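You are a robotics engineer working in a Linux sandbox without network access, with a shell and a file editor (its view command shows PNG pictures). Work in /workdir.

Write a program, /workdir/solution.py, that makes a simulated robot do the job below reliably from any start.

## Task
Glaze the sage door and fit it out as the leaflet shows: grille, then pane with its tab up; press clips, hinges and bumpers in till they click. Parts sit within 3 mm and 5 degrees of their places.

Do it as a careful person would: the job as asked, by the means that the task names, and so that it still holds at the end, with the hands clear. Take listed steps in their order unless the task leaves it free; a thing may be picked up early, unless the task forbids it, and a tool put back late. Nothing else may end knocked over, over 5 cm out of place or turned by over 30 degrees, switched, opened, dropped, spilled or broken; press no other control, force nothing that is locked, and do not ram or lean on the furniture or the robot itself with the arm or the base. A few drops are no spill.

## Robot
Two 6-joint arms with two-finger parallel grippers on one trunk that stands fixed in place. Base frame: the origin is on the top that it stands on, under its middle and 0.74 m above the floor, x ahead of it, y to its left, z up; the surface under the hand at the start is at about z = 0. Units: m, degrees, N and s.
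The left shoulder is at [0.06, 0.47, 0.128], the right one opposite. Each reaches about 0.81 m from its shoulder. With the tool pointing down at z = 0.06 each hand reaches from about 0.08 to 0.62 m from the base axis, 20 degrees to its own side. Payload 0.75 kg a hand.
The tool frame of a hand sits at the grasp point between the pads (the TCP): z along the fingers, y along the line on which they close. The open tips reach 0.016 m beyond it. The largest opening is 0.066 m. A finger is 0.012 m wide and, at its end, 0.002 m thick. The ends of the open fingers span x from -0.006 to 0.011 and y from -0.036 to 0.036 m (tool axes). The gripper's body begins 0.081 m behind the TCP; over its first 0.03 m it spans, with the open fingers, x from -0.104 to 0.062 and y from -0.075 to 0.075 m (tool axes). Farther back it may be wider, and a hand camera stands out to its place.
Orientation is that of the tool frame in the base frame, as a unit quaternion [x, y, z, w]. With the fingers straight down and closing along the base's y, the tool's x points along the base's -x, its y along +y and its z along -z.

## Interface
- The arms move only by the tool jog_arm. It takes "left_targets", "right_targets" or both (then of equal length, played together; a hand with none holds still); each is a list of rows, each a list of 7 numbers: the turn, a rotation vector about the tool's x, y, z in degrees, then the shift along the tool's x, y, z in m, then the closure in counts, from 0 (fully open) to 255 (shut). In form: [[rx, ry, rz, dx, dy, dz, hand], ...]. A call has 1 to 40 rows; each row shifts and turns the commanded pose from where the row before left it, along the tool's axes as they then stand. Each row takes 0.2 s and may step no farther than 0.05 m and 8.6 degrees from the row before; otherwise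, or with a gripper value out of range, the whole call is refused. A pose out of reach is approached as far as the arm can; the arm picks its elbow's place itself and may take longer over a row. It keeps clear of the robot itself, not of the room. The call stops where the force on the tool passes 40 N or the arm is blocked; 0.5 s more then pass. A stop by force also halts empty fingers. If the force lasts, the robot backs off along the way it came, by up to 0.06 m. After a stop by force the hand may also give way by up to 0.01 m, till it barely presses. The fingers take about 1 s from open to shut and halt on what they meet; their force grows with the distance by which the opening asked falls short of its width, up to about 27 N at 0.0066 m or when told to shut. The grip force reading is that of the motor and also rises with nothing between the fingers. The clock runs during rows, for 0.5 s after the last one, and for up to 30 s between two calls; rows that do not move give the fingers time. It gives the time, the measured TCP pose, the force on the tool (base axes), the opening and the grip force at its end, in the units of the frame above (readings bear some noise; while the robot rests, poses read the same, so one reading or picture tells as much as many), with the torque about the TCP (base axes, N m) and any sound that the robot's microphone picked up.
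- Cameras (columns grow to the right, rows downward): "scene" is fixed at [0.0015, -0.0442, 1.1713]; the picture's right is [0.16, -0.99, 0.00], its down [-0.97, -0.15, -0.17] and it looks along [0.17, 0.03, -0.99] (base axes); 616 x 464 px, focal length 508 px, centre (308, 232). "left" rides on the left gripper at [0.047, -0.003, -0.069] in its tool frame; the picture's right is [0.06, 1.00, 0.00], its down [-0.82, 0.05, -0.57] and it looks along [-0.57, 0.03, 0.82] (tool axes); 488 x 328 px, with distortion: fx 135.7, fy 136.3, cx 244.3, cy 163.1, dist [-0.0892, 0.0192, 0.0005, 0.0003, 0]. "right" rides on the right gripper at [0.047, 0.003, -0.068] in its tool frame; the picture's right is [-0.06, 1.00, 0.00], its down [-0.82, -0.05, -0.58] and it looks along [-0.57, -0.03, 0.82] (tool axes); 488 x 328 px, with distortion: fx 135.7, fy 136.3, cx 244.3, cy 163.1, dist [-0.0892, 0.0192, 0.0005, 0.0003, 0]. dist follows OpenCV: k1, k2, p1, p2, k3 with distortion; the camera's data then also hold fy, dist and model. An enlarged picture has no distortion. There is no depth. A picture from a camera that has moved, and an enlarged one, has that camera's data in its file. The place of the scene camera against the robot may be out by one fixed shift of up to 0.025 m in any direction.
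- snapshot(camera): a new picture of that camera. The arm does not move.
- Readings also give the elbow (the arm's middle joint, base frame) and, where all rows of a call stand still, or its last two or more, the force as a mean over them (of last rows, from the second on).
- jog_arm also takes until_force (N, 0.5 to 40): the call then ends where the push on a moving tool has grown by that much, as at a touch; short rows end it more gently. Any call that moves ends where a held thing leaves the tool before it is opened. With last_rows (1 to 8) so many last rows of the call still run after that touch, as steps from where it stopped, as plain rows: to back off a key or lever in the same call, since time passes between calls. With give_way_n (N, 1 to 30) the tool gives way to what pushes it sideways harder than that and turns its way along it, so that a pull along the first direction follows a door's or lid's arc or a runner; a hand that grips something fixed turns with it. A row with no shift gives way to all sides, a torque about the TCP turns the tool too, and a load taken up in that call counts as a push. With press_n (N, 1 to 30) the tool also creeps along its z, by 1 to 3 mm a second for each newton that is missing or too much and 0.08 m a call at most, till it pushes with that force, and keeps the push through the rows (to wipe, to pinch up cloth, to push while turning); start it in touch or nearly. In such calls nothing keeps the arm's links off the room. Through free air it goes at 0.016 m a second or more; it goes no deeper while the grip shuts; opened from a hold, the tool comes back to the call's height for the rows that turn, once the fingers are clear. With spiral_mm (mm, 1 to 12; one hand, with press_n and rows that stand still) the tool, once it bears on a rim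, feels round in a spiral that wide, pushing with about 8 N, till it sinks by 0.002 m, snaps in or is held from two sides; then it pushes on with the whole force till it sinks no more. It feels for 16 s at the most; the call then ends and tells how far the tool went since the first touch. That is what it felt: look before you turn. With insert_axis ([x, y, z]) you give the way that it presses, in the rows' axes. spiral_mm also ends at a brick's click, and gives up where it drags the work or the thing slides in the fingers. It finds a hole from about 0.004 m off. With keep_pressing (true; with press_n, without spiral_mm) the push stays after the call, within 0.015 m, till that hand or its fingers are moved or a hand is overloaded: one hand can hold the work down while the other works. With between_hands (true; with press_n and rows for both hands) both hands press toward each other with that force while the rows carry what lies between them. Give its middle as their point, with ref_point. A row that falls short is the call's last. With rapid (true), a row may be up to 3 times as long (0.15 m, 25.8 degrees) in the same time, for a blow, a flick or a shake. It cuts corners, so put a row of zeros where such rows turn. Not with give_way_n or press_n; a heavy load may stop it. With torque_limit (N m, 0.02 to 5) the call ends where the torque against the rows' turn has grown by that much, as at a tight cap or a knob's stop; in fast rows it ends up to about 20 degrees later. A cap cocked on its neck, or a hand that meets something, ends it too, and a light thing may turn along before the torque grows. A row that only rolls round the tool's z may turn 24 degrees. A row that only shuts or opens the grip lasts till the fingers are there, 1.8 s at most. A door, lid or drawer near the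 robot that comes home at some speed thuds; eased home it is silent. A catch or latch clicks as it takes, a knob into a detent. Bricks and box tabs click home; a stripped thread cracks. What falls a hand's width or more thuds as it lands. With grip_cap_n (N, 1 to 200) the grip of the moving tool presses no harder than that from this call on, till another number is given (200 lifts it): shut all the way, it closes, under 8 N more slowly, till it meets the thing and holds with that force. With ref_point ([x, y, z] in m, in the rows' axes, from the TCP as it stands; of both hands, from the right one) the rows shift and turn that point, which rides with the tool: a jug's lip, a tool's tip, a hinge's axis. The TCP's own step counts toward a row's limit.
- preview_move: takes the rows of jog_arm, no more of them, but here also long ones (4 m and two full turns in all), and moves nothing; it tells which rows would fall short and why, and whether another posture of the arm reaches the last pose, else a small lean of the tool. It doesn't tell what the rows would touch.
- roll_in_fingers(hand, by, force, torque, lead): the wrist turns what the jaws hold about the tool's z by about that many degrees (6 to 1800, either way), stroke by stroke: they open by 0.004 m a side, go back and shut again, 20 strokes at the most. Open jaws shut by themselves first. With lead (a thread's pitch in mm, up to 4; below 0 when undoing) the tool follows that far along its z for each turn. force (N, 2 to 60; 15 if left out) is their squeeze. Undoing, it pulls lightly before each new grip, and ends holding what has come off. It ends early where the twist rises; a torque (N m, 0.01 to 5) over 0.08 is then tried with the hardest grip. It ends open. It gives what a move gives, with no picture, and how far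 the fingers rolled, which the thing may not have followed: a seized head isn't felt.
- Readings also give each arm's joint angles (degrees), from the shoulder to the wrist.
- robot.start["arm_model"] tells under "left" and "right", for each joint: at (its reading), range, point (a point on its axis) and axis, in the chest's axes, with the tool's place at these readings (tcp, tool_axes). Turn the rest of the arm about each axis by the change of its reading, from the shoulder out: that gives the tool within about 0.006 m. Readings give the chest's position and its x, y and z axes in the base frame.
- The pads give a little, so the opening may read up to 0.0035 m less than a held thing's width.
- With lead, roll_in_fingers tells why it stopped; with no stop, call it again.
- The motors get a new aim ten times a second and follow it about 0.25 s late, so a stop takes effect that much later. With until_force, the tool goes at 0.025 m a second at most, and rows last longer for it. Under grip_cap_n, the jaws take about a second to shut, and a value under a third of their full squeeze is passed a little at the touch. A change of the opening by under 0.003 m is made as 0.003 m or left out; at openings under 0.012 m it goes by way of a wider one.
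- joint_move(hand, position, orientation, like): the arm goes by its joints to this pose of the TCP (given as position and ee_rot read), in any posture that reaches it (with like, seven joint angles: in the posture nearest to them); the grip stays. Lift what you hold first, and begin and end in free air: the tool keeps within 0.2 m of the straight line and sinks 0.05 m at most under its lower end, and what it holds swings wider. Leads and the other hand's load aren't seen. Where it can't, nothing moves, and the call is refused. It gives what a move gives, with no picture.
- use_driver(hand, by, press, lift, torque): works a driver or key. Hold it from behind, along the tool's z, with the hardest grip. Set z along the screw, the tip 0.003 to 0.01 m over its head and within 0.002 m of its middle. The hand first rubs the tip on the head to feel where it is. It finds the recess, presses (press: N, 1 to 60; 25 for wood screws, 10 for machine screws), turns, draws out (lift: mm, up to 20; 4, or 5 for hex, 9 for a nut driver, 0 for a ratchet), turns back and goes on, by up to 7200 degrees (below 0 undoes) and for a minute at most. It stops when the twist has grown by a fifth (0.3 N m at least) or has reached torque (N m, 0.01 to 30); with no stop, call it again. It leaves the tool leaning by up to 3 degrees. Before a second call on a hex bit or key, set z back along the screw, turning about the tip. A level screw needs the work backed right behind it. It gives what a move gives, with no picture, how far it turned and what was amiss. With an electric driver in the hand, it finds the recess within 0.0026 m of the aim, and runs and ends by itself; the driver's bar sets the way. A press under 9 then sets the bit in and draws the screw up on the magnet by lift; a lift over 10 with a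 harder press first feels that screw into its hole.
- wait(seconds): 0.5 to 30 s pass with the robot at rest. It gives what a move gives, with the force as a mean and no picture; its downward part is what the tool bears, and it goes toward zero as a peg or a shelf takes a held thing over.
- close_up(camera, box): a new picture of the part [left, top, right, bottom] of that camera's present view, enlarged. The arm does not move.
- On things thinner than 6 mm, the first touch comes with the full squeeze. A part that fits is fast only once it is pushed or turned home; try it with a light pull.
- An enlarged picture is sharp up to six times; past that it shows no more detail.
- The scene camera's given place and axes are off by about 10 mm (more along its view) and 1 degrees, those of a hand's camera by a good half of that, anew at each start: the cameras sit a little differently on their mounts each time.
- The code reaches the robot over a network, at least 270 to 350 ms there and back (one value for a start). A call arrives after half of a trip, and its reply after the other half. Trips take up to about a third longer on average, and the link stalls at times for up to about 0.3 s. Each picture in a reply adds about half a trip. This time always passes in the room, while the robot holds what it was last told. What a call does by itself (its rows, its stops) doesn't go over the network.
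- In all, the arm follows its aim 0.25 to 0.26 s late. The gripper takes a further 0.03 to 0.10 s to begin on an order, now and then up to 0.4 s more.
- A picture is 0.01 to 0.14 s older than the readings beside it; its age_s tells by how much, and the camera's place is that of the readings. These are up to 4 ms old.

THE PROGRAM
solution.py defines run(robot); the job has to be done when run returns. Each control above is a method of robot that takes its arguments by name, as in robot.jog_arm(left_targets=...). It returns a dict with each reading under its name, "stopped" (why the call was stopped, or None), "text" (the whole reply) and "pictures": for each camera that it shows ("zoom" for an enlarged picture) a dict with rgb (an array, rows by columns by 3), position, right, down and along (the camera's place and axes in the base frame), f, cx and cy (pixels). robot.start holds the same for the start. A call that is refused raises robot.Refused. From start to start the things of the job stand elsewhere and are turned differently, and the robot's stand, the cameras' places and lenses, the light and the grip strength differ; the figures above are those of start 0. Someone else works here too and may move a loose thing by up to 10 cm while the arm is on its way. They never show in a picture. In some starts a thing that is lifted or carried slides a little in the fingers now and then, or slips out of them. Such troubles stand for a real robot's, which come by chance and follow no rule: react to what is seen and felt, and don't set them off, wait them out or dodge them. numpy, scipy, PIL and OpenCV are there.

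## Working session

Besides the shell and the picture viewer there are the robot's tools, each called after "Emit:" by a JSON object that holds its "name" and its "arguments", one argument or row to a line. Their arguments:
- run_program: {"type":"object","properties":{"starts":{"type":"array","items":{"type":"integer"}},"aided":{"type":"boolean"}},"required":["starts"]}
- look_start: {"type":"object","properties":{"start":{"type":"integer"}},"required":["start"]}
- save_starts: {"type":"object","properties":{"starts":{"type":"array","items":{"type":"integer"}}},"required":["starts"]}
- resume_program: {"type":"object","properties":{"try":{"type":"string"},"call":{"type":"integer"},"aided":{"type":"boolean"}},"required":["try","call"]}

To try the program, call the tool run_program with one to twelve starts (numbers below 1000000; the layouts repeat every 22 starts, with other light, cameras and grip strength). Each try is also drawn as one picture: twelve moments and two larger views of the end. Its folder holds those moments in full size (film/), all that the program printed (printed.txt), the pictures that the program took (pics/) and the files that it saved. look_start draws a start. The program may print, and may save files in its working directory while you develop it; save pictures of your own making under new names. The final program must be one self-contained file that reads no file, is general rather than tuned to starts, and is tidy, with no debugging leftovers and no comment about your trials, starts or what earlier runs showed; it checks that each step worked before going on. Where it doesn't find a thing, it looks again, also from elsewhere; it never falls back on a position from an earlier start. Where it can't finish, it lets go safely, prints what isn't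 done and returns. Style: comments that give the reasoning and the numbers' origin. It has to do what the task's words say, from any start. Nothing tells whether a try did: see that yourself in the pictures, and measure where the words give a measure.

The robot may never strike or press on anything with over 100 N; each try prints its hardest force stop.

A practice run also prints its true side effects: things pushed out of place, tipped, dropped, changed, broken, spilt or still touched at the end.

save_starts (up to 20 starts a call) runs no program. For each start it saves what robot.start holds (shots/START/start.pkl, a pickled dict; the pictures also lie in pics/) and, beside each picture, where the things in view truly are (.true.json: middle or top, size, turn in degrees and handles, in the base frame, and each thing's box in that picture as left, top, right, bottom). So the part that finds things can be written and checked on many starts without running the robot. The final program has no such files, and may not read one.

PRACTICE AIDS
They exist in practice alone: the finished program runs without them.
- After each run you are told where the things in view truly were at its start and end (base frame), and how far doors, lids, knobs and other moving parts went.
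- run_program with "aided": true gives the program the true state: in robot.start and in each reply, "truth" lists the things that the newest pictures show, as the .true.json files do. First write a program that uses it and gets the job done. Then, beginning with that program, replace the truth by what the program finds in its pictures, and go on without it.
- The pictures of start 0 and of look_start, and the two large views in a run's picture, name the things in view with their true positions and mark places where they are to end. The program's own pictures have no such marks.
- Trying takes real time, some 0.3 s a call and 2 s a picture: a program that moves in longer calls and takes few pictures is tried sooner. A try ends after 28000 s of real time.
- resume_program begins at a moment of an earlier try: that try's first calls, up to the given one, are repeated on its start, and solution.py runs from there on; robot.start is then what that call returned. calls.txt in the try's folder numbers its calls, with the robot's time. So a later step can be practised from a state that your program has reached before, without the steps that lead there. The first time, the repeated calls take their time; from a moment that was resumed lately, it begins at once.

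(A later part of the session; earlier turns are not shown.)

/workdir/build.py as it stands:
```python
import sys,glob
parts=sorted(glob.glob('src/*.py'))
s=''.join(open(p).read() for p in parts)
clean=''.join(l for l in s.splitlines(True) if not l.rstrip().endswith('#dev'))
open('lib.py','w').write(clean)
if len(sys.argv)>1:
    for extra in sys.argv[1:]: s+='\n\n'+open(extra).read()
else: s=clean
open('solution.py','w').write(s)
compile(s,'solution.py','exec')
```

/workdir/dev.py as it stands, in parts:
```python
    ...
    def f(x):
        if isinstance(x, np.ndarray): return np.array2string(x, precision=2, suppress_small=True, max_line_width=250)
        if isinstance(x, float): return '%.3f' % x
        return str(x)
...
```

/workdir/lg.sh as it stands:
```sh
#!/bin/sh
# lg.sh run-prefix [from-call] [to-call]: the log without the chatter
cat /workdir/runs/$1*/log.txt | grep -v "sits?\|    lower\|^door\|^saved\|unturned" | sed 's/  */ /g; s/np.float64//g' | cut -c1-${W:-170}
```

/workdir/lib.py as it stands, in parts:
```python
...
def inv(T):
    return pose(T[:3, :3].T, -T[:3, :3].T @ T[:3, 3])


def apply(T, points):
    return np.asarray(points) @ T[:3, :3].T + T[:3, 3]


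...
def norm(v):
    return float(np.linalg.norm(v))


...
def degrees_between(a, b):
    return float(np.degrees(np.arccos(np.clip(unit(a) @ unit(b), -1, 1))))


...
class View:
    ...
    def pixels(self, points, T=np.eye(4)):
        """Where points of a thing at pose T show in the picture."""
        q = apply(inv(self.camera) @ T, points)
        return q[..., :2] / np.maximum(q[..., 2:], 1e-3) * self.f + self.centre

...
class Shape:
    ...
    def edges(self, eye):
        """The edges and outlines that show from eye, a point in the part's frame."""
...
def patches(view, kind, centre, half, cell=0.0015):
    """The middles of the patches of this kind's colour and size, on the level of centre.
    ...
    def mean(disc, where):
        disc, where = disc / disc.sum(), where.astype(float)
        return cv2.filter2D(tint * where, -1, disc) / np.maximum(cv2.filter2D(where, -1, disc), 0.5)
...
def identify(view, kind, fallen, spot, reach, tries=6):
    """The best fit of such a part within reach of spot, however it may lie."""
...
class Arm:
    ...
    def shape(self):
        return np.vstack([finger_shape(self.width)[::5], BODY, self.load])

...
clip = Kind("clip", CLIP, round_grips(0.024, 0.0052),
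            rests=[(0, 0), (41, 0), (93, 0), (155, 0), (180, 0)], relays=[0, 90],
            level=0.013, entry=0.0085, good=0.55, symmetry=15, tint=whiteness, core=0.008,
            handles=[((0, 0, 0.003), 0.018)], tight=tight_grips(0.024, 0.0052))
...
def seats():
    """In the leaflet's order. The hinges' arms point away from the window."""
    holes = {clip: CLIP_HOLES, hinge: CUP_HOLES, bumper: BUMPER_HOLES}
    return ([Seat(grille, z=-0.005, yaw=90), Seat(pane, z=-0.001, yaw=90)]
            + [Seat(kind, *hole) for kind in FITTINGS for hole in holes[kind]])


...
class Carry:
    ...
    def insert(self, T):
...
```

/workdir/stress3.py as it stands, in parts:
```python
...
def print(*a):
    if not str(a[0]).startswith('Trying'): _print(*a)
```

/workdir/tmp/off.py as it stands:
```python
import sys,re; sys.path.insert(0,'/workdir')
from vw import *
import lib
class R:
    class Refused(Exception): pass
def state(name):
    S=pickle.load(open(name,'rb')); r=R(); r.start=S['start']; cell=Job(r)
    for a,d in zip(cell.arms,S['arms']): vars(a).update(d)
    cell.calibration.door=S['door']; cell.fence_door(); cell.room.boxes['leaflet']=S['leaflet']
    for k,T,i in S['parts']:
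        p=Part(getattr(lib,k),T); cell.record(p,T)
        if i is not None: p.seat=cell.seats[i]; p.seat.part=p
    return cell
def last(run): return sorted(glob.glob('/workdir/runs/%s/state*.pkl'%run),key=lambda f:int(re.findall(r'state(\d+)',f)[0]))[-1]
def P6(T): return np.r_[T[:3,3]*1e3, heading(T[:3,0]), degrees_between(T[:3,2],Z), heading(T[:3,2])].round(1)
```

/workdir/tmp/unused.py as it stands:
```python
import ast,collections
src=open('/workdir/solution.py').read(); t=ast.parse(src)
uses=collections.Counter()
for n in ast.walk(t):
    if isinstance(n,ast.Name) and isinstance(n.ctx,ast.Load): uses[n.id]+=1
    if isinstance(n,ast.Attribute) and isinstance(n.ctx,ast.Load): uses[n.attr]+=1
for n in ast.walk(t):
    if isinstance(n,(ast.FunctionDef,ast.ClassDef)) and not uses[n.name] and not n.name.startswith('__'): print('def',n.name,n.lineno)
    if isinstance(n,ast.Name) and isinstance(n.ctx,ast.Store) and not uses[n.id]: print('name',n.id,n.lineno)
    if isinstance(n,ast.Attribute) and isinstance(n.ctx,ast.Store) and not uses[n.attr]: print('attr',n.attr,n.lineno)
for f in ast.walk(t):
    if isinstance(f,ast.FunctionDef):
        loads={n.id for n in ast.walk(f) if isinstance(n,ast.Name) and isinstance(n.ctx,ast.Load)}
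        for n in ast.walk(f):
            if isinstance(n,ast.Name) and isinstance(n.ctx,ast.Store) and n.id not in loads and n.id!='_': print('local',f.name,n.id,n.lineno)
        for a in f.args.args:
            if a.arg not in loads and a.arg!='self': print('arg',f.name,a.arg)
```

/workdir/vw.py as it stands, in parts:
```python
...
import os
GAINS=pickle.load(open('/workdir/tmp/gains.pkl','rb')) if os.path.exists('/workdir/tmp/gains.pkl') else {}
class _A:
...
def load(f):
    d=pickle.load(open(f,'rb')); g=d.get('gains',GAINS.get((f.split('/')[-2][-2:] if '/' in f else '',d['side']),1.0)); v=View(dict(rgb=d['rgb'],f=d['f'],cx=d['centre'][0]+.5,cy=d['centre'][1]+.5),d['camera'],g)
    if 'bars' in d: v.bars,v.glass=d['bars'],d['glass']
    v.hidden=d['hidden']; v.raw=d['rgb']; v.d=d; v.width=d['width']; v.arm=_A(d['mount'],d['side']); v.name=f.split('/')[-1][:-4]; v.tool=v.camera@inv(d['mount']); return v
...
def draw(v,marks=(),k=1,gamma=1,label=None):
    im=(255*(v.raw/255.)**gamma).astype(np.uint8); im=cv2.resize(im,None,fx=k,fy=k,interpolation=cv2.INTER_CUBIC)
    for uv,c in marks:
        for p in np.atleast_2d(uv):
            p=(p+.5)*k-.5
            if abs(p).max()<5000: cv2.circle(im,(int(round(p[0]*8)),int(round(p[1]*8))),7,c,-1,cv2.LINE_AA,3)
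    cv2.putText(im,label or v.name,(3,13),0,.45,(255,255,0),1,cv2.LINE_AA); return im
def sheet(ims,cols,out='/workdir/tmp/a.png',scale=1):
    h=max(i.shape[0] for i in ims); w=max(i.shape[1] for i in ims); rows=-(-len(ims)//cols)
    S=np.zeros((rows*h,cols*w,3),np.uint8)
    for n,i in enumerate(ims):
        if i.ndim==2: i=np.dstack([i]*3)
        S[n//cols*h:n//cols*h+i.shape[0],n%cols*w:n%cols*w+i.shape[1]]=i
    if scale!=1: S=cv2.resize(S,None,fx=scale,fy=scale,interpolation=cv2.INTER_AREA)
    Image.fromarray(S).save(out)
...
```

Emit:
{"name": "run_program", "arguments": {
  "starts": [221,222,223,239]
}}

```text
start 221: the program ran to its end; ended at 1267 s after 563 calls; force stops 0; side effects: none; picture: runs/050_start221/film.png
truly, at the start (base frame, m): glazing grille middle [0.349, 0.414, 0.025], turned -6.0 degrees; acrylic pane middle [0.367, 0.589, 0.036], turned -6.0 degrees; glazing clip middle [0.232, -0.252, 0.018], turned 79.0 degrees; glazing clip middle [0.132, 0.042, 0.009], turned 65.0 degrees; glazing clip middle [0.133, -0.333, 0.009], turned -148.0 degrees; glazing clip middle [0.364, -0.223, 0.018], turned 61.0 degrees; press-in hinge middle [0.439, -0.227, 0.023], turned 160.0 degrees; press-in hinge middle [0.132, -0.064, 0.014], turned 51.0 degrees; stem bumper middle [0.302, -0.342, 0.015], turned -27.0 degrees; stem bumper middle [0.378, -0.383, 0.015], turned -3.0 degrees; sage door middle [0.335, 0.095, 0.04], turned -90.0 degrees; fittings board middle [0.359, -0.275, 0.014], turned -104.0 degrees; leaflet middle [0.642, 0.119, 0.133], turned -85.0 degrees
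truly, at the end (base frame, m): glazing grille middle [0.336, 0.095, 0.041], turned 90.0 degrees; acrylic pane middle [0.336, 0.095, 0.06], turned -90.0 degrees; glazing clip middle [0.335, -0.03, 0.05], turned 64.0 degrees; glazing clip middle [0.415, 0.095, 0.05], turned 18.0 degrees; glazing clip middle [0.256, 0.095, 0.05], turned 75.0 degrees; glazing clip middle [0.335, 0.219, 0.05], turned -91.0 degrees; press-in hinge middle [0.456, 0.195, 0.057], turned -90.0 degrees; press-in hinge middle [0.456, -0.005, 0.057], turned -90.0 degrees; stem bumper middle [0.232, -0.053, 0.051], turned -81.0 degrees; stem bumper middle [0.232, 0.243, 0.051], turned 59.0 degrees; glazing rest middle [0.358, 0.501, 0.011], turned -96.0 degrees; fittings board middle [0.359, -0.275, 0.014], turned -104.0 degrees; sage door middle [0.335, 0.095, 0.04], turned -90.0 degrees
on bars clip [340.6 139.5  57.4  30.    0.    0. ]
on bars clip [ 341.5   17.5   57.4 -150.     0.     0. ]
on bars clip [ 381.2   57.8   57.4 -105.     0.     0. ]
on bars bumper [ 341.9   55.1   55.6   45.4   92.  -134.6]
All parts are in place. 563 calls 124 s cpu

start 222: the program ran to its end; ended at 1511 s after 668 calls; force stops 0; side effects: none; picture: runs/050_start222/film.png
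truly, at the start (base frame, m): glazing grille middle [0.291, 0.311, 0.025], turned -6.0 degrees; acrylic pane middle [0.309, 0.486, 0.036], turned -6.0 degrees; glazing clip middle [0.263, -0.275, 0.018], turned 104.0 degrees; glazing clip middle [0.121, -0.058, 0.009], turned 164.0 degrees; glazing clip middle [0.462, -0.412, 0.009], turned -5.0 degrees; glazing clip middle [0.133, -0.285, 0.009], turned -139.0 degrees; press-in hinge middle [0.359, -0.274, 0.023], turned 152.0 degrees; press-in hinge middle [0.254, -0.408, 0.023], turned -3.0 degrees; stem bumper middle [0.368, 0.005, 0.018], turned 40.0 degrees; stem bumper middle [0.325, -0.502, 0.006], turned -93.0 degrees; fittings board middle [0.315, -0.34, 0.014], turned -90.0 degrees; glazing rest middle [0.3, 0.398, 0.011], turned -96.0 degrees; sage door middle [0.335, -0.005, 0.04], turned -90.0 degrees
truly, at the end (base frame, m): glazing grille middle [0.335, -0.005, 0.041], turned -90.0 degrees; acrylic pane middle [0.337, -0.006, 0.06], turned 90.0 degrees; glazing clip middle [0.336, 0.119, 0.05], turned -30.0 degrees; glazing clip middle [0.256, -0.005, 0.05], turned 89.0 degrees; glazing clip middle [0.415, -0.006, 0.05], turned -114.0 degrees; glazing clip middle [0.336, -0.13, 0.05], turned -20.0 degrees; press-in hinge middle [0.457, 0.094, 0.057], turned -90.0 degrees; press-in hinge middle [0.457, -0.106, 0.057], turned -90.0 degrees; stem bumper middle [0.233, 0.143, 0.051], turned 54.0 degrees; stem bumper middle [0.233, -0.153, 0.051], turned 21.0 degrees; glazing rest middle [0.3, 0.398, 0.011], turned -96.0 degrees; fittings board middle [0.315, -0.34, 0.014], turned -90.0 degrees
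on bars clip [334.9  39.8  57.4 -90.    0.    0. ]
on bars clip [335.6 -82.2  57.4   0.    0.    0. ]
on bars clip [375.4 -42.   57.4 165.    0.    0. ]
on bars bumper [ 3.345e+02 -4.520e+01  5.560e+01  3.000e-01  9.200e+01  3.000e-01]
Trying again, as the bumper doesn't go into its place.
All parts are in place. 668 calls 147 s cpu

start 223: the program ran to its end; ended at 1557 s after 671 calls; force stops 0; side effects: none; picture: runs/050_start223/film.png
truly, at the start (base frame, m): glazing grille middle [0.383, 0.417, 0.025], turned 11.0 degrees; acrylic pane middle [0.349, 0.59, 0.036], turned 11.0 degrees; glazing clip middle [0.203, -0.406, 0.009], turned 45.0 degrees; glazing clip middle [0.14, -0.248, 0.009], turned -102.0 degrees; glazing clip middle [0.357, -0.119, 0.009], turned 51.0 degrees; glazing clip middle [0.424, -0.265, 0.018], turned 60.0 degrees; press-in hinge middle [0.333, -0.319, 0.023], turned -117.0 degrees; press-in hinge middle [0.155, -0.157, 0.015], turned 88.0 degrees; glazing rest middle [0.366, 0.504, 0.011], turned -79.0 degrees; fittings board middle [0.315, -0.24, 0.014], turned -90.0 degrees; leaflet middle [0.643, 0.154, 0.133], turned -88.0 degrees; sage door middle [0.335, 0.095, 0.04], turned -90.0 degrees
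truly, at the end (base frame, m): glazing grille middle [0.334, 0.096, 0.041], turned 90.0 degrees; acrylic pane middle [0.334, 0.096, 0.06], turned 90.0 degrees; glazing clip middle [0.335, -0.029, 0.05], turned -15.0 degrees; glazing clip middle [0.334, 0.22, 0.05], turned 107.0 degrees; glazing clip middle [0.255, 0.095, 0.05], turned -135.0 degrees; glazing clip middle [0.414, 0.096, 0.05], turned -151.0 degrees; press-in hinge middle [0.455, 0.196, 0.057], turned -90.0 degrees; press-in hinge middle [0.456, -0.004, 0.057], turned -90.0 degrees; stem bumper middle [0.231, 0.243, 0.051], turned 70.0 degrees; stem bumper middle [0.232, -0.053, 0.051], turned 105.0 degrees; glazing rest middle [0.366, 0.504, 0.011], turned -79.0 degrees; fittings board middle [0.315, -0.24, 0.014], turned -90.0 degrees; sage door middle [0.334, 0.095, 0.04], turned -90.0 degrees
on bars clip [ 335.4  139.3   57.4 -105.     0.     0. ]
on bars clip [336.3  17.3  57.4  60.    0.    0. ]
on bars clip [ 376.    57.6   57.4 -135.     0.     0. ]
on bars bumper [ 336.6   54.9   55.6   45.4   92.  -134.6]
Trying again, as the bumper isn't where it was.
All parts are in place. 671 calls 193 s cpu

start 239: the program ran to its end; ended at 1569 s after 674 calls; force stops 0; side effects: none; picture: runs/050_start239/film.png
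truly, at the start (base frame, m): glazing grille middle [0.309, 0.349, 0.025], turned -4.0 degrees; acrylic pane middle [0.32, 0.525, 0.036], turned -4.0 degrees; glazing clip middle [0.107, -0.218, 0.009], turned 46.0 degrees; glazing clip middle [0.419, -0.352, 0.009], turned 102.0 degrees; glazing clip middle [0.183, -0.21, 0.017], turned 148.0 degrees; glazing clip middle [0.104, -0.157, 0.009], turned 166.0 degrees; press-in hinge middle [0.271, -0.474, 0.014], turned 131.0 degrees; press-in hinge middle [0.388, -0.188, 0.016], turned 93.0 degrees; stem bumper middle [0.094, 0.128, 0.006], turned 113.0 degrees; sage door middle [0.285, 0.045, 0.04], turned -90.0 degrees; fittings board middle [0.265, -0.29, 0.014], turned -90.0 degrees; leaflet middle [0.596, -0.064, 0.133], turned -89.0 degrees
truly, at the end (base frame, m): glazing grille middle [0.284, 0.046, 0.041], turned 90.0 degrees; acrylic pane middle [0.285, 0.046, 0.06], turned 90.0 degrees; glazing clip middle [0.284, -0.079, 0.05], turned -60.0 degrees; glazing clip middle [0.285, 0.17, 0.05], turned 56.0 degrees; glazing clip middle [0.364, 0.046, 0.05], turned -153.0 degrees; glazing clip middle [0.205, 0.046, 0.05], turned 166.0 degrees; press-in hinge middle [0.405, -0.054, 0.057], turned -90.0 degrees; press-in hinge middle [0.406, 0.146, 0.057], turned -90.0 degrees; stem bumper middle [0.181, -0.102, 0.051], turned 17.0 degrees; stem bumper middle [0.182, 0.194, 0.051], turned 39.0 degrees; glazing rest middle [0.315, 0.437, 0.011], turned -94.0 degrees; fittings board middle [0.265, -0.29, 0.014], turned -90.0 degrees
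on bars clip [282.4  87.1  57.4 -75.    0.    0. ]
on bars clip [282.6 -34.9  57.4   0.    0.    0. ]
on bars clip [ 322.5    5.2   57.4 -105.     0.     0. ]
on bars bumper [283.1   1.5  55.6 135.1  92.  135.1]
All parts are in place. 674 calls 160 s cpu
```

```bash
cd /workdir; for s in 221 222 223 239; do echo == $s; W=130 ./lg.sh 050_start$s | awk '/^BARS/{f=1} f&&/^(BARS|scan|TROUBLE| examined| flipped)/{print}' | cut -c1-125 | head -24; done
```

```text
== 221
BARS 2 1.310
scan 182 [0.34 0.14 0.02] [('clip', (0.33), 301, 42, 57), ('clip', (0.38), 300, 72, 58), ('clip', (0.76), 340, 138, 55), ('cl
 examined clip [((0.92), (0.87)), ((0.91), (0.91))] [ 340.4 139.2 56.8 7. 2.4 -147.3]
BARS 3 0.051
scan 237 [0.34 0.02 0.02] [('clip', (0.79), 342, 18, 55), ('clip', (0.35), 278, 121, 59), ('clip', (0.34), 279, 48, 59), ('cl
 examined clip [((0.88), (0.8)), ((0.82), (0.89))] [ 341.7 17.8 57.1 9.6 2.2 -108.9]
BARS 4 0.746
scan 293 [0.38 0.06 0.02] [('clip', (0.68), 382, 56, 55), ('clip', (0.36), 344, 140, 58), ('clip', (0.4), 335, 154, 58), ('cl
 examined clip [((0.83), (0.9)), ((0.88), (0.86))] [ 381.4 57.9 57.2 -3.5 2. -164.8]
 examined hinge [(0.79, 0.69), (0.68, 0.78)] [290.7 5. 65.5 45. 20.6 46.1]
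BARS 8 0.258
scan 486 [0.34 0.06 0.02] [('bumper', (0.74), 343, 56, 55)]
 examined bumper [((0.81), (0.89)), ((0.89), (0.8))] [ 342.3 56.4 55.1 33.4 91.6 -134.5]
== 222
BARS 2 0.208
scan 215 [0.34 0.04 0.02] [('clip', (0.33), 274, -2, 55), ('clip', (0.81), 336, 40, 55), ('clip', (0.37), 337, -96, 57), ('cl
 examined clip [((0.88), (0.91)), ((0.91), (0.93))] [ 335.7 41.3 56.8 -1.4 2.3 -159.3]
BARS 3 0.213
scan 270 [ 0.34 -0.08 0.02] [('clip', (0.79), 336, -80, 56), ('clip', (0.78), 336, -80, 56), ('clip', (0.31), 338, 34, 58)]
 examined clip [((0.86), (0.78)), ((0.79), (0.84))] [335.7 -80.4 56.7 6. 1.9 -81.7]
BARS 4 0.439
scan 332 [ 0.38 -0.04 0.02] [('clip', (0.79), 376, -40, 55), ('clip', (0.79), 376, -40, 55)]
 examined clip [((0.88), (0.82)), ((0.82), (0.85))] [ 375.8 -41.4 57. 3.4 1.7 -104.4]
 examined hinge [(0.75, 0.67), (0.68, 0.73)] [299. 50.5 65.4 90.5 20.8 91. ]
BARS 8 0.005
scan 506 [ 0.34 -0.04 0.02] [('bumper', (0.69), 335, -44, 53)]
 examined bumper [((0.75), (0.84)), ((0.84), (0.74))] [334.9 -44.4 54.7 126.4 91.1 0.5]
TROUBLE 603 the bumper doesn't go into its place
 examined bumper [((0.81), (0.85)), ((0.86), (0.72))] [335.9 -47.3 54.6 139.3 91.4 1.1]
 examined bumper [((0.7), (0.84)), ((0.85), (0.7))] [299.8 -77. 54.4 41.3 91.1 -89.7]
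== 223
BARS 2 2.185
scan 188 [0.34 0.14 0.02] [('clip', (0.76), 337, 137, 56), ('clip', (0.39), 329, 1, 58), ('clip', (0.31), 335, 65, 58), ('cli
 examined clip [((0.88), (0.91)), ((0.91), (0.9))] [ 337. 138. 56.9 0.1 2.7 -150.2]
BARS 3 0.183
scan 247 [0.34 0.02 0.02] [('clip', (0.76), 338, 20, 56), ('clip', (0.76), 338, 20, 56), ('clip', (0.36), 335, 130, 59), ('cl
 examined clip [((0.85), (0.77)), ((0.77), (0.86))] [ 337.3 20.1 56.9 6.8 2.2 -101.1]
BARS 4 1.125
scan 306 [0.38 0.06 0.02] [('clip', (0.67), 376, 57, 57), ('clip', (0.33), 337, 141, 58), ('clip', (0.34), 328, 155, 58), ('c
 examined clip [((0.88), (0.88)), ((0.9), (0.81))] [ 376.1 57.3 57.6 -1. 1.9 -157. ]
 examined clip [((0.61), (0.55)), ((0.56), (0.6))] [ 300. 21.7 60.6 -148.5 93.9 89.3]
 examined hinge [(0.71, 0.55), (0.58, 0.72)] [285.9 5.9 65.1 45. 19.3 41.2]
BARS 8 0.174
scan 527 [0.34 0.06 0.02] [('bumper', (0.69), 335, 58, 55)]
 examined bumper [((0.75), (0.87)), ((0.88), (0.74))] [ 334.5 57.6 54.9 38.2 91.7 -133.9]
TROUBLE 599 the bumper isn't where it was
scan 605 [ 0.14 -0.22 0.02] [('bumper', (0.6), 85, -207, 12)]
 examined bumper [((0.66), (0.65)), ((0.66), (0.66))] [ 86.2 -206.1 5.3 14.2 91.7 -168.5]
 examined bumper [((0.74), (0.75)), ((0.74), (0.73))] [ 300.4 20.8 54.3 -102. 91.5 90.3]
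== 239
BARS 2 0.614
scan 243 [0.28 0.09 0.02] [('clip', (0.3), 254, 25, 57), ('clip', (0.79), 284, 88, 55), ('clip', (0.35), 338, 8, 57), ('clip'
 examined clip [((0.85), (0.89)), ((0.91), (0.85))] [ 283.3 88.8 56.9 -2.5 2.3 -155.7]
BARS 3 0.000
scan 303 [ 0.28 -0.04 0.02] [('clip', (0.82), 284, -35, 57), ('clip', (0.37), 284, 8, 58), ('clip', (0.82), 284, -35, 57), ('
 examined clip [((0.92), (0.75)), ((0.79), (0.9))] [283.3 -34.6 56.6 19.5 2. -85.9]
BARS 4 0.558
scan 362 [0.32 0.01 0.02] [('clip', (0.74), 324, 7, 56), ('clip', (0.74), 324, 7, 56), ('clip', (0.35), 273, 10, 54), ('clip'
 examined clip [((0.92), (0.8)), ((0.83), (0.92))] [ 323.4 6.7 57.3 16.1 2.5 -106.3]
 examined hinge [(0.69, 0.73), (0.72, 0.59)] [335.4 -47. 65.7 135.2 20. 134.2]
BARS 8 0.648
scan 558 [0.28 0. 0.02] [('bumper', (0.65), 284, 4, 54)]
 examined bumper [((0.72), (0.69)), ((0.69), (0.72))] [283.5 3. 54.6 -49.7 91.5 135.3]
 examined bumper [((0.74), (0.72)), ((0.73), (0.69))] [246.3 121. 55.3 -54.3 91.6 -1.4]
 examined bumper [((0.71), (0.8)), ((0.84), (0.71))] [316.4 122.8 55.2 -76.8 91.6 45.6]
```

```bash
cd /workdir && cat > tmp/t_fp.py <<'E'
import sys,time; sys.path.insert(0,'/workdir')
from vw import *
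from multiprocessing import Pool
def one(f):
    v=load(f)
    if v.bars.mean()<.05: return []
    T=v.d['T']; centre=np.r_[T[:2,3],.057]
    out=[]
    for spot in [s for s in patches(v,clip,centre,.04)[1] if norm((s-T[:3,3])[:2])>.028][:4]:
        fit=identify(v,clip,True,spot,.015); out.append((round(float(fit.merit),2),f[5:17],v.name,(fit.T[:3,3]*1e3).round().tolist(),round(degrees_between(fit.T[:3,2],Z))))
    return out
fs=glob.glob('runs/050_*/v*_bumper_ex.pkl')+glob.glob('runs/049_*/v*_bumper_ex.pkl')+glob.glob('runs/050_*/v*_clip_ex.pkl')
with Pool(4) as p: r=sorted(sum(p.map(one,fs),[]))[::-1]
print(len(r)); [print(x) for x in r[:12]]
E
time python3 tmp/t_fp.py; nproc
```

```text
278
(0.95, '049_start219', 'v490_bumper_ex', [334.0, -30.0, 56.0], 179)
(0.89, '049_start213', 'v475_bumper_ex', [335.0, -32.0, 56.0], 179)
(0.88, '050_start223', 'v308_clip_ex', [414.0, 98.0, 52.0], 3)
(0.83, '050_start223', 'v368_clip_ex', [336.0, -27.0, 56.0], 179)
(0.83, '050_start221', 'v295_clip_ex', [420.0, 98.0, 57.0], 179)
(0.81, '049_start215', 'v478_bumper_ex', [329.0, -32.0, 55.0], 2)
(0.79, '050_start239', 'v635_bumper_ex', [282.0, 171.0, 57.0], 179)
(0.74, '050_start222', 'v336_clip_ex', [416.0, -1.0, 48.0], 3)
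(0.71, '049_start216', 'v625_bumper_ex', [346.0, 25.0, 55.0], 177)
(0.7, '050_start223', 'v310_clip_ex', [415.0, 99.0, 57.0], 179)
(0.7, '049_start216', 'v625_bumper_ex', [281.0, 33.0, 57.0], 180)
(0.65, '049_start213', 'v498_bumper_ex', [331.0, 128.0, 55.0], 40)
2
real	1m3.662s
user	2m3.376s
sys	0m0.568s
```

```bash
cd /workdir && cat > tmp/t_fp.py <<'E'
import sys,time; sys.path[:0]=['/workdir','/workdir/tmp']
from vw import *
from off import last
from multiprocessing import Pool
def one(f):
    v=load(f)
    if v.bars.mean()<.05: return []
    door=pickle.load(open(last(f.split('/')[1]),'rb'))['door']; holes=[(door@s.T)[:3,3] for s in seats() if s.kind is clip]
    T=v.d['T']; centre=np.r_[T[:2,3],.057]
    out=[]
    for spot in [s for s in patches(v,clip,centre,.04)[1] if norm((s-T[:3,3])[:2])>.028 and min(norm((s-h)[:2]) for h in holes)>.035][:4]:
        fit=identify(v,clip,True,spot,.015); out.append((round(float(fit.merit),2),f[5:17],v.name,(fit.T[:3,3]*1e3).round().tolist(),round(degrees_between(fit.T[:3,2],Z)),round(norm((fit.T-T)[:2,3])*1e3)))
    return out
fs=glob.glob('runs/050_*/v*_bumper_ex.pkl')+glob.glob('runs/049_*/v*_bumper_ex.pkl')+glob.glob('runs/050_*/v*_clip_ex.pkl')
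with Pool(2) as p: r=sorted(sum(p.map(one,fs),[]))[::-1]
print(len(r)); [print(x) for x in r[:10]]
E
time python3 tmp/t_fp.py
```

```text
273
(0.7, '049_start216', 'v625_bumper_ex', [281.0, 33.0, 57.0], 180, 50)
(0.65, '049_start213', 'v498_bumper_ex', [331.0, 128.0, 55.0], 40, 57)
(0.61, '050_start221', 'v295_clip_ex', [416.0, 20.0, 51.0], 90, 51)
(0.6, '049_start216', 'v676_bumper_ex', [267.0, 69.0, 54.0], 42, 45)
(0.53, '050_start239', 'v635_bumper_ex', [275.0, 136.0, 59.0], 93, 44)
(0.52, '050_start223', 'v251_clip_ex', [298.0, -20.0, 58.0], 88, 56)
(0.52, '049_start216', 'v623_bumper_ex', [302.0, 115.0, 60.0], 41, 43)
(0.52, '049_start211', 'v495_bumper_ex', [317.0, 12.0, 60.0], 42, 42)
(0.51, '050_start239', 'v245_clip_ex', [326.0, 84.0, 57.0], 93, 44)
(0.51, '050_start222', 'v217_clip_ex', [380.0, 34.0, 57.0], 93, 45)
real	1m1.230s
user	1m59.020s
sys	0m0.514s
```

```bash
cd /workdir && cat > tmp/t_fp2.py <<'E'
import sys; sys.path[:0]=['/workdir']
from vw import *
ims=[]
for r,n,p in [('049_start216','v625_bumper_ex',(281,33,57)),('049_start213','v498_bumper_ex',(331,128,57)),('050_start221','v295_clip_ex',(416,20,57)),('049_start216','v676_bumper_ex',(267,69,57)),('050_start239','v635_bumper_ex',(275,136,57)),('050_start223','v251_clip_ex',(298,-20,57))]:
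    v=load(glob.glob('runs/%s*/%s.pkl'%(r,n))[0]); fit=identify(v,clip,True,np.array(p)/1e3,.015); T=fit.T
    ims.append(draw(v,[(v.pixels(clip.shape.edges(apply(inv(T),v.camera[:3,3]))[:,:3],T),(255,0,0))],gamma=1,label='%.2f %d'%(fit.merit,fit.count)))
sheet(ims,3,scale=.7)
E
python3 tmp/t_fp2.py
```

```text
(no output)
```

View /workdir/tmp/a.png

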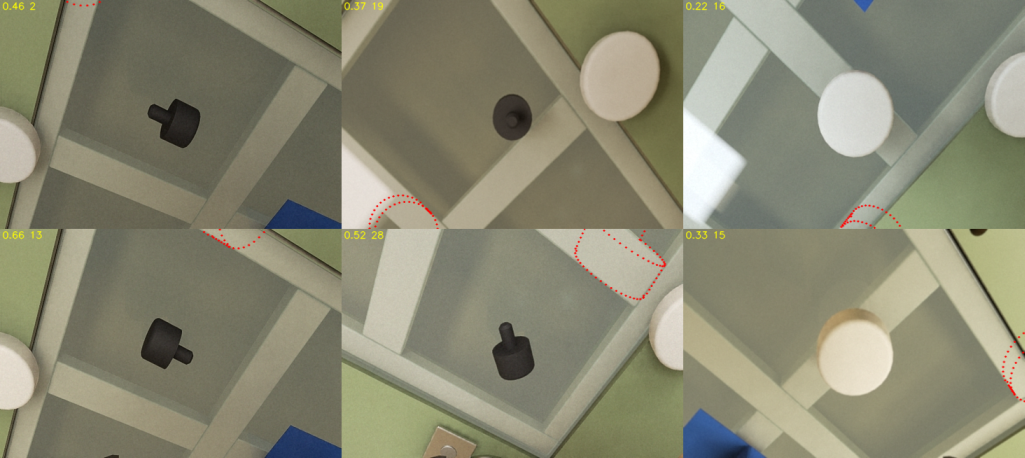

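```bash
cd /workdir && python3 build.py && python3 tmp/unused.py; awk 'length>120' solution.py | wc -l; wc -l solution.py; sed -n 1,390p solution.py
```

```text
def run 2223
name _ 1139
name _ 256
name _ 869
name _ 1019
name _ 1093
name _ 1162
name _ 1227
name _ 2074
name _ 966
name _ 426
name _ 1090
name _ 1415
name _ 1815
name _ 1838
name _ 1832
arg door_face eye
0
2235 solution.py
"""Glazes the sage door and fits it out in the leaflet's order: grille, pane, clips, hinges, bumpers.

The holes leave under 1 mm of play, while the arms' readings are millimetres and degrees off.
So the work goes by the hand cameras, in which the known edges of door and parts are fitted:

1. Each arm looks at its own fingertips and at the door, which gives a model of its errors.
2. All parts are found and examined from two sides. A fitting that lies inside the frame is
   lifted out before the grille can shut it in.
3. Each part is taken to its seat, by way of the door's face if it has to be turned over or to
   change hands. It is looked at before the grip, in the grip and once it is let go.
4. A fitting counts as fast only when its click has been heard.

After any trouble the part is put back or searched for, and the step is planned afresh.
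"""

import contextlib
import functools
import itertools

import cv2
import numpy as np

X, Y, Z = np.eye(3)
DOWN = np.diag([-1.0, 1.0, -1.0])      # tool axes with the fingers straight down


class Trouble(Exception):
    """A step did not work; the text says what was seen or felt."""


class OutOfReach(Trouble):
    """The arm has no safe way to make a move."""


class DeadEnd(Exception):
    """Trying again would not help."""


# ---------------------------------------------------------------- geometry
# Poses are 4 x 4 matrices. Lengths are in m; angles are in radians unless named degrees.

def rot(vector):
    return cv2.Rodrigues(np.asarray(vector, float))[0]


def rotvec(R):
    half = np.array([R[2, 1] - R[1, 2], R[0, 2] - R[2, 0], R[1, 0] - R[0, 1]]) / 2
    if np.trace(R) > 2.999:             # OpenCV rounds tiny turns to nothing
        return half
    return cv2.Rodrigues(np.ascontiguousarray(R))[0].ravel()


def pose(R=np.eye(3), p=(0, 0, 0)):
    T = np.eye(4)
    T[:3, :3], T[:3, 3] = R, p
    return T


def shift(*p):
    return pose(p=np.ravel(p))


def up(height):
    return shift(0, 0, height)


def turn(axis, degrees):
    return pose(rot(np.asarray(axis) * np.radians(degrees)))


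def inv(T):
    return pose(T[:3, :3].T, -T[:3, :3].T @ T[:3, 3])


def apply(T, points):
    return np.asarray(points) @ T[:3, :3].T + T[:3, 3]


def stepped(T, x):
    """T shifted by x[:3] and turned by x[3:], both in its own axes."""
    return T @ pose(rot(x[3:]), x[:3])


def step_between(A, B):
    """The x for which stepped(A, x) is B."""
    D = inv(A) @ B
    return np.r_[D[:3, 3], rotvec(D[:3, :3])]


def blend(A, B, share):
    return stepped(A, step_between(A, B) * share)


def norm(v):
    return float(np.linalg.norm(v))


def unit(v):
    return np.asarray(v, float) / max(norm(v), 1e-12)


def cross(a, b):
    return np.array([a[1] * b[2] - a[2] * b[1], a[2] * b[0] - a[0] * b[2], a[0] * b[1] - a[1] * b[0]])


def angle_about(axis, a, b):
    """The turn about axis that takes a toward b."""
    return np.arctan2(axis @ cross(a, b), a @ b - (a @ axis) * (b @ axis))


def degrees_between(a, b):
    return float(np.degrees(np.arccos(np.clip(unit(a) @ unit(b), -1, 1))))


def heading(v):
    return float(np.degrees(np.arctan2(v[1], v[0])))


def wrapped(a):
    return (a + np.pi) % (2 * np.pi) - np.pi


def spread(mm, degrees):
    """Standard deviations of a pose (3 shifts, 3 turns), from mm and degrees."""
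    return np.r_[np.broadcast_to(mm, 3) / 1000.0, np.radians(np.broadcast_to(degrees, 3))]


def ramp(value, low, high):
    return np.clip((value - low) / (high - low), 0, 1)


def quaternion_matrix(q):
    q = unit(q) * (1 if q[3] >= 0 else -1)
    return rot(unit(q[:3]) * 2 * np.arctan2(norm(q[:3]), q[3]))


# ---------------------------------------------------------------- pictures and edge fitting

class View:
    """An enlarged, hence undistorted, picture with the pose of its camera."""

    def __init__(self, picture, camera, gains=1.0):
        self.raw = picture["rgb"]
        rgb = (self.raw * gains).astype(np.float32)
        # A burnt-out channel may be as bright as any, whatever its gain: that keeps a white clip white.
        rgb += (rgb.max(2, keepdims=True) - rgb) * ramp(self.raw.astype(np.float32), 245, 253)
        self.rgb = cv2.GaussianBlur(rgb, (0, 0), 0.6)
        self.f = picture["f"]
        self.centre = np.array([picture["cx"], picture["cy"]]) - 0.5
        self.camera = camera
        self.hidden = np.zeros(self.rgb.shape[:2], np.uint8)    # 1 where the fingers or a load block the view
        self.bars = self.glass = self.hidden > 0                # where the grille or bare glass is the background

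    def pixels(self, points, T=np.eye(4)):
        """Where points of a thing at pose T show in the picture."""
        q = apply(inv(self.camera) @ T, points)
        return q[..., :2] / np.maximum(q[..., 2:], 1e-3) * self.f + self.centre

    def sample(self, image, uv):
        uv = np.clip(uv, -9e3, 9e3).astype(np.float32)
        return cv2.remap(image, uv[..., 0], uv[..., 1], cv2.INTER_LINEAR, borderMode=cv2.BORDER_REPLICATE)

    def shows(self, uv, margin=2):
        rows, columns = self.hidden.shape
        inside = (uv > margin).all(-1) & (uv < [columns - 1 - margin, rows - 1 - margin]).all(-1)
        at = np.where(inside[..., None], uv, 0).round().astype(int)
        return inside & (self.hidden[at[..., 1], at[..., 0]] == 0)

    def outline(self, points, T=np.eye(4), grow=0):
        """A mask of the convex outline of those points that lie before the camera."""
        mask = np.zeros_like(self.hidden)
        points = points[apply(inv(self.camera) @ T, points)[:, 2] > 0.012]
        if len(points) < 3:
            return mask
        uv = self.pixels(points, T)
        hull = cv2.convexHull((uv / np.maximum(1, abs(uv).max(1, keepdims=True) / 9e3)).round().astype(np.int32))
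        cv2.fillConvexPoly(mask, hull, 1)
        if grow:
            cv2.polylines(mask, [hull], True, 1, 2 * grow)
        return mask

    def top_view(self, image, centre, half, cell):
        """The level plane through centre, laid flat with rows along x; and where that is seen."""
        x, y = (np.arange(-h, h + cell / 2, cell) for h in half)
        grid = np.stack(np.meshgrid(x, y, [0.0], indexing="ij"), -1)[:, :, 0] + centre
        uv = self.pixels(grid)
        return self.sample(image, uv), self.shows(uv), grid


def line(a, b, gap=0.003):
    """Points along an edge, each with the edge's direction: rows of 6 numbers."""
    a, b = np.array(a, float), np.array(b, float)
    count = max(2, round(norm(b - a) / gap))
    share = (np.arange(count)[:, None] + 0.5) / count
    return np.hstack([a + share * (b - a), np.tile(unit(b - a), (count, 1))])


def ring(centre, radius, count):
    a = (np.arange(count) + 0.5) * 2 * np.pi / count
    return np.c_[centre + radius * np.c_[np.cos(a), np.sin(a), 0 * a], -np.sin(a), np.cos(a), 0 * a]


def sides(hx, hy, z, centre=(0, 0), gap=0.004):
    """The four edges of a level rectangle, anticlockwise from the one that faces +x."""
    corners = [(centre[0] + a * hx, centre[1] + b * hy, z) for a, b in ((1, -1), (1, 1), (-1, 1), (-1, -1))]
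    return [line(corners[k], corners[(k + 1) % 4], gap) for k in range(4)]


class Fit:
    """A fitted pose, its information matrix, and the share and count of edge points that agree."""

    def __init__(self, T, information=np.zeros((6, 6)), share=0.0, count=0):
        self.T, self.information, self.share, self.count = T, information, share, count


def edges_near(view, image, edges, T, reach, least):
    """Looks across each edge of a model for brightness steps within reach pixels.

    A colour image gives steps of any kind; a one-channel image only rises toward the inside of
    an anticlockwise outline. Returns the points, their pixels and normals, and each step's
    offset and strength."""
    uv = view.pixels(edges[:, :3], T)
    along = view.pixels(edges[:, :3] + 1e-4 * edges[:, 3:], T) - uv
    normal = along[:, ::-1] * [1, -1] / (np.linalg.norm(along, axis=1, keepdims=True) + 1e-12)
    seen = view.shows(uv)
    points, uv, normal = edges[seen, :3], uv[seen], normal[seen]
    if len(points) < 4:
        return None
    offsets = np.arange(-reach - 1, reach + 1.01, 0.5)
    path = uv[:, None] + offsets[:, None] * normal[:, None]
    profile = view.sample(image, path)
    slope = profile[:, 2:] - profile[:, :-2]
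    if image.ndim == 3:
        slope = np.linalg.norm(slope, axis=2)
    a, b, c = slope[:, :-2], slope[:, 1:-1], slope[:, 2:]
    peak = (b > a) & (b >= c) & (b > least) & view.shows(path[:, 2:-2], 1)
    where = offsets[2:-2] + peak * 0.25 * (a - c) / np.minimum(a - 2 * b + c, -1e-6)
    return points, uv, normal, where, np.where(peak, np.minimum(b, 8 * least), 0)


def fit_edges(views, model, T, prior, reaches, feature=None, least=4.0, expected=None):
    """Moves pose T till the edges of model(eye) lie on steps in the views.

    prior holds the standard deviations about the expected pose. The search narrows through
    reaches (pixels); stray steps get little weight (Cauchy), and as neighbouring points share
    their errors, four count as one."""
    expected = T if expected is None else expected
    stiffness = np.diag(1 / prior ** 2)
    images = [feature(view) if feature else view.rgb for view in views]
    for reach in reaches:
        found = [(view, edges_near(view, image, model(apply(inv(T), view.camera[:3, 3])), T, reach, least))
                 for view, image in zip(views, images)]
        found = [(view, *steps) for view, steps in found if steps]
        if not found:
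            return Fit(T)
        for _ in range(3):
            information, pull, agree = np.zeros((6, 6)), np.zeros(6), []
            for view, points, uv, normal, where, strength in found:
                relative = inv(view.camera) @ T
                q = apply(relative, points)
                off = where - ((view.pixels(points, T) - uv) * normal).sum(1)[:, None]
                merit = strength * np.exp(-0.5 * (off / (0.6 * reach)) ** 2)
                hit = merit.max(1) > 0
                off = off[np.arange(len(off)), merit.argmax(1)] * hit
                per_metre = np.c_[normal, -(normal * q[:, :2]).sum(1) / q[:, 2]] * view.f / q[:, 2:]
                per_metre = per_metre @ relative[:3, :3]
                J = np.c_[per_metre, np.cross(points, per_metre)]
                weight = hit / (1 + (off / max(0.3, reach / 4)) ** 2) / max(0.3, reach / 3) ** 2 / 4
                information += J.T @ (J * weight[:, None])
                pull += J.T @ (weight * off)
                agree.append(hit & (abs(off) < max(0.8, reach / 2)))
            T = stepped(T, np.linalg.solve(information + stiffness, pull - stiffness @ step_between(expected, T)))
    agree = np.concatenate(agree)
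    return Fit(T, information, float(agree.mean()), int(agree.sum()))


def best_near(fit_from, T):
    """The fit that starts from pose T, unless it is poor and one from 2 mm aside is clearly better."""
    first = fit_from(T)
    if first.share > 0.8:
        return first
    others = [fit_from(T @ turn(Z, a) @ shift(0.002, 0, 0) @ turn(Z, -a)) for a in range(0, 360, 45)]
    return max(first, *others, key=lambda fit: fit.share + 0.1 * (fit is first))


# ---------------------------------------------------------------- the door
# Measured in close-ups. Origin: the middle of its upper face; x runs toward the hinge side.

DOOR_TOP = 0.050                        # its upper face over the table
DOOR_HALF = (0.120, 0.165)
DOOR_THICK = 0.020
REBATE_HALF = (0.0728, 0.1178)
REBATE_DEEP = 0.012
WINDOW_HALF = (0.0648, 0.1098)
JIG_HALF = (0.150, 0.197)
JIG_TOP = 0.012
CLIP_HOLES = [(0.0795, 0.0), (0.0, 0.1245), (0.0, -0.1245), (-0.0795, 0.0)]
CUP_HOLES = [(0.0975, 0.100), (0.0975, -0.100)]
BUMPER_HOLES = [(-0.103, 0.148), (-0.103, -0.148)]
DOOR_FACE = np.vstack(
    sides(*DOOR_HALF, 0) + sides(*REBATE_HALF, 0)
    + sides(0.011, 0.025, 0, (-0.100, -0.055))                                   # the blue label
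    + [ring((*c, 0), 0.0029, 12) for c in CLIP_HOLES] + [ring((*c, 0), 0.0025, 12) for c in BUMPER_HOLES]
    + [ring((*c, 0), 0.0177, 24) for c in CUP_HOLES]
    + [ring((0.088, c[1] + side, 0), 0.0042, 12) for c in CUP_HOLES for side in (-0.024, 0.024)])
DOOR_PLAIN = np.vstack(sides(0.115, 0.160, 0) + sides(0.080, 0.135, 0))[:, :3]
DOOR_COLOUR = np.array([153, 161, 118])  # its average; light and camera tint a picture by up to 12 percent


def door_face(eye):
    return DOOR_FACE


def door_outline(eye):
    """The border of all that is green, which takes in whichever walls face the eye."""
    edges = []
    for k, out in enumerate((X, Y, -X, -Y)):
        far = eye @ out
        edges.append(sides(*DOOR_HALF, -DOOR_THICK if far > DOOR_HALF[k % 2] else 0)[k])
        if far < WINDOW_HALF[k % 2]:
            inner = sides(*WINDOW_HALF, -DOOR_THICK)[k]
        elif (far - REBATE_HALF[k % 2]) * REBATE_DEEP > eye[2] * (REBATE_HALF[0] - WINDOW_HALF[0]):
            inner = sides(*REBATE_HALF, 0)[k]
        else:
            inner = sides(*WINDOW_HALF, -REBATE_DEEP)[k]
        edges.append(inner * [1, 1, 1, -1, -1, -1])
    return np.vstack(edges)


def white_balance(view, door):
    """The gains for red, green and blue that give the door its usual hue."""
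    uv = view.pixels(DOOR_PLAIN, door)
    gains = DOOR_COLOUR / np.median(view.sample(view.raw, uv[None])[0, view.shows(uv)], axis=0)
    return gains / gains[1]


def sage(view):
    """0 to 100: yellower than the table, and among the greenest of all that is. Wood is 18
    percent redder than the door in any light."""
    r, g, b = cv2.split(np.log(cv2.GaussianBlur(view.rgb, (0, 0), 1) + 10))
    yellow = ramp(g - b, 0.06, 0.16) * (view.hidden == 0)
    greenest = np.percentile((g - r)[yellow >= 0.9 * yellow.max()], 85)
    return (100 * np.minimum(yellow, ramp(g - r - greenest, -0.11, -0.03))).astype(np.float32)


def search_frame(view, image, inside, guess, reach, turns, cell=0.004):
    """Slides and turns a flat pattern over a view of the level of pose guess.

    inside(x, y) is +1 where the image should be 100, -1 where it should be 0, else 0.
    Returns the best pose and its score, which is 1 for a full match."""
    size = 0.252
    flat, seen, grid = view.top_view(image, guess[:3, 3], np.add(reach, [size, size]), cell)
    flat = ((flat / 50 - 1) * seen).astype(np.float32)
    steps = round(size / cell)
    x, y = np.meshgrid(*[np.arange(-steps, steps + 1) * cell] * 2, indexing="ij")
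    best = (guess, -1.0)
    for degrees in turns:
        R = turn(Z, degrees + heading(guess[:3, 0]))[:3, :3]
        pattern = inside(R[0, 0] * x + R[1, 0] * y, R[0, 1] * x + R[1, 1] * y).astype(np.float32)
        pattern = np.where(pattern > 0, 0.5 / (pattern > 0).sum(), 0.5 * pattern / (pattern < 0).sum())
        score = cv2.matchTemplate(flat, pattern.astype(np.float32), cv2.TM_CCORR)
        i, j = np.unravel_index(score.argmax(), score.shape)
        if score[i, j] > best[1]:
            best = (pose(R, grid[i + steps, j + steps]), float(score[i, j]))
    return best


def door_pattern(x, y):
    def within(half, more=0.0):
        return (abs(x) < half[0] + more) & (abs(y) < half[1] + more)
    frame = within(DOOR_HALF) & ~within(WINDOW_HALF)
    return 2.0 * frame - (within(DOOR_HALF, 0.025) & ~within(WINDOW_HALF, -0.025))


def leaflet_pattern(x, y):
    """The foot of the leaflet's face, which is 0.42 m wide, with the table before and beside it."""
    return 2.0 * ((abs(x - 0.015) < 0.015) & (abs(y) < 0.21)) - ((abs(x - 0.007) < 0.023) & (abs(y) < 0.25))


def fit_door(view, guess, rough):
    """The door's pose in a view; rough if the guess may be centimetres and degrees off."""
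    fit = fit_edges([view], door_face, guess, spread(1.5, 0.4), (4, 3, 2, 1.5, 1))
    if rough and fit.share < 0.93:
        prior = spread(25, 4)
        for start in (guess, search_frame(view, sage(view), door_pattern, guess, (0.05, 0.05), range(-9, 10, 3))[0]):
            start = fit_edges([view], door_outline, start, prior, (20, 14, 10, 7, 5), sage, 10, guess).T
            other = fit_edges([view], door_face, start, prior, (4, 3, 2, 1.5, 1), expected=guess)
            fit = max(fit, other, key=lambda f: f.share)
    return fit
```

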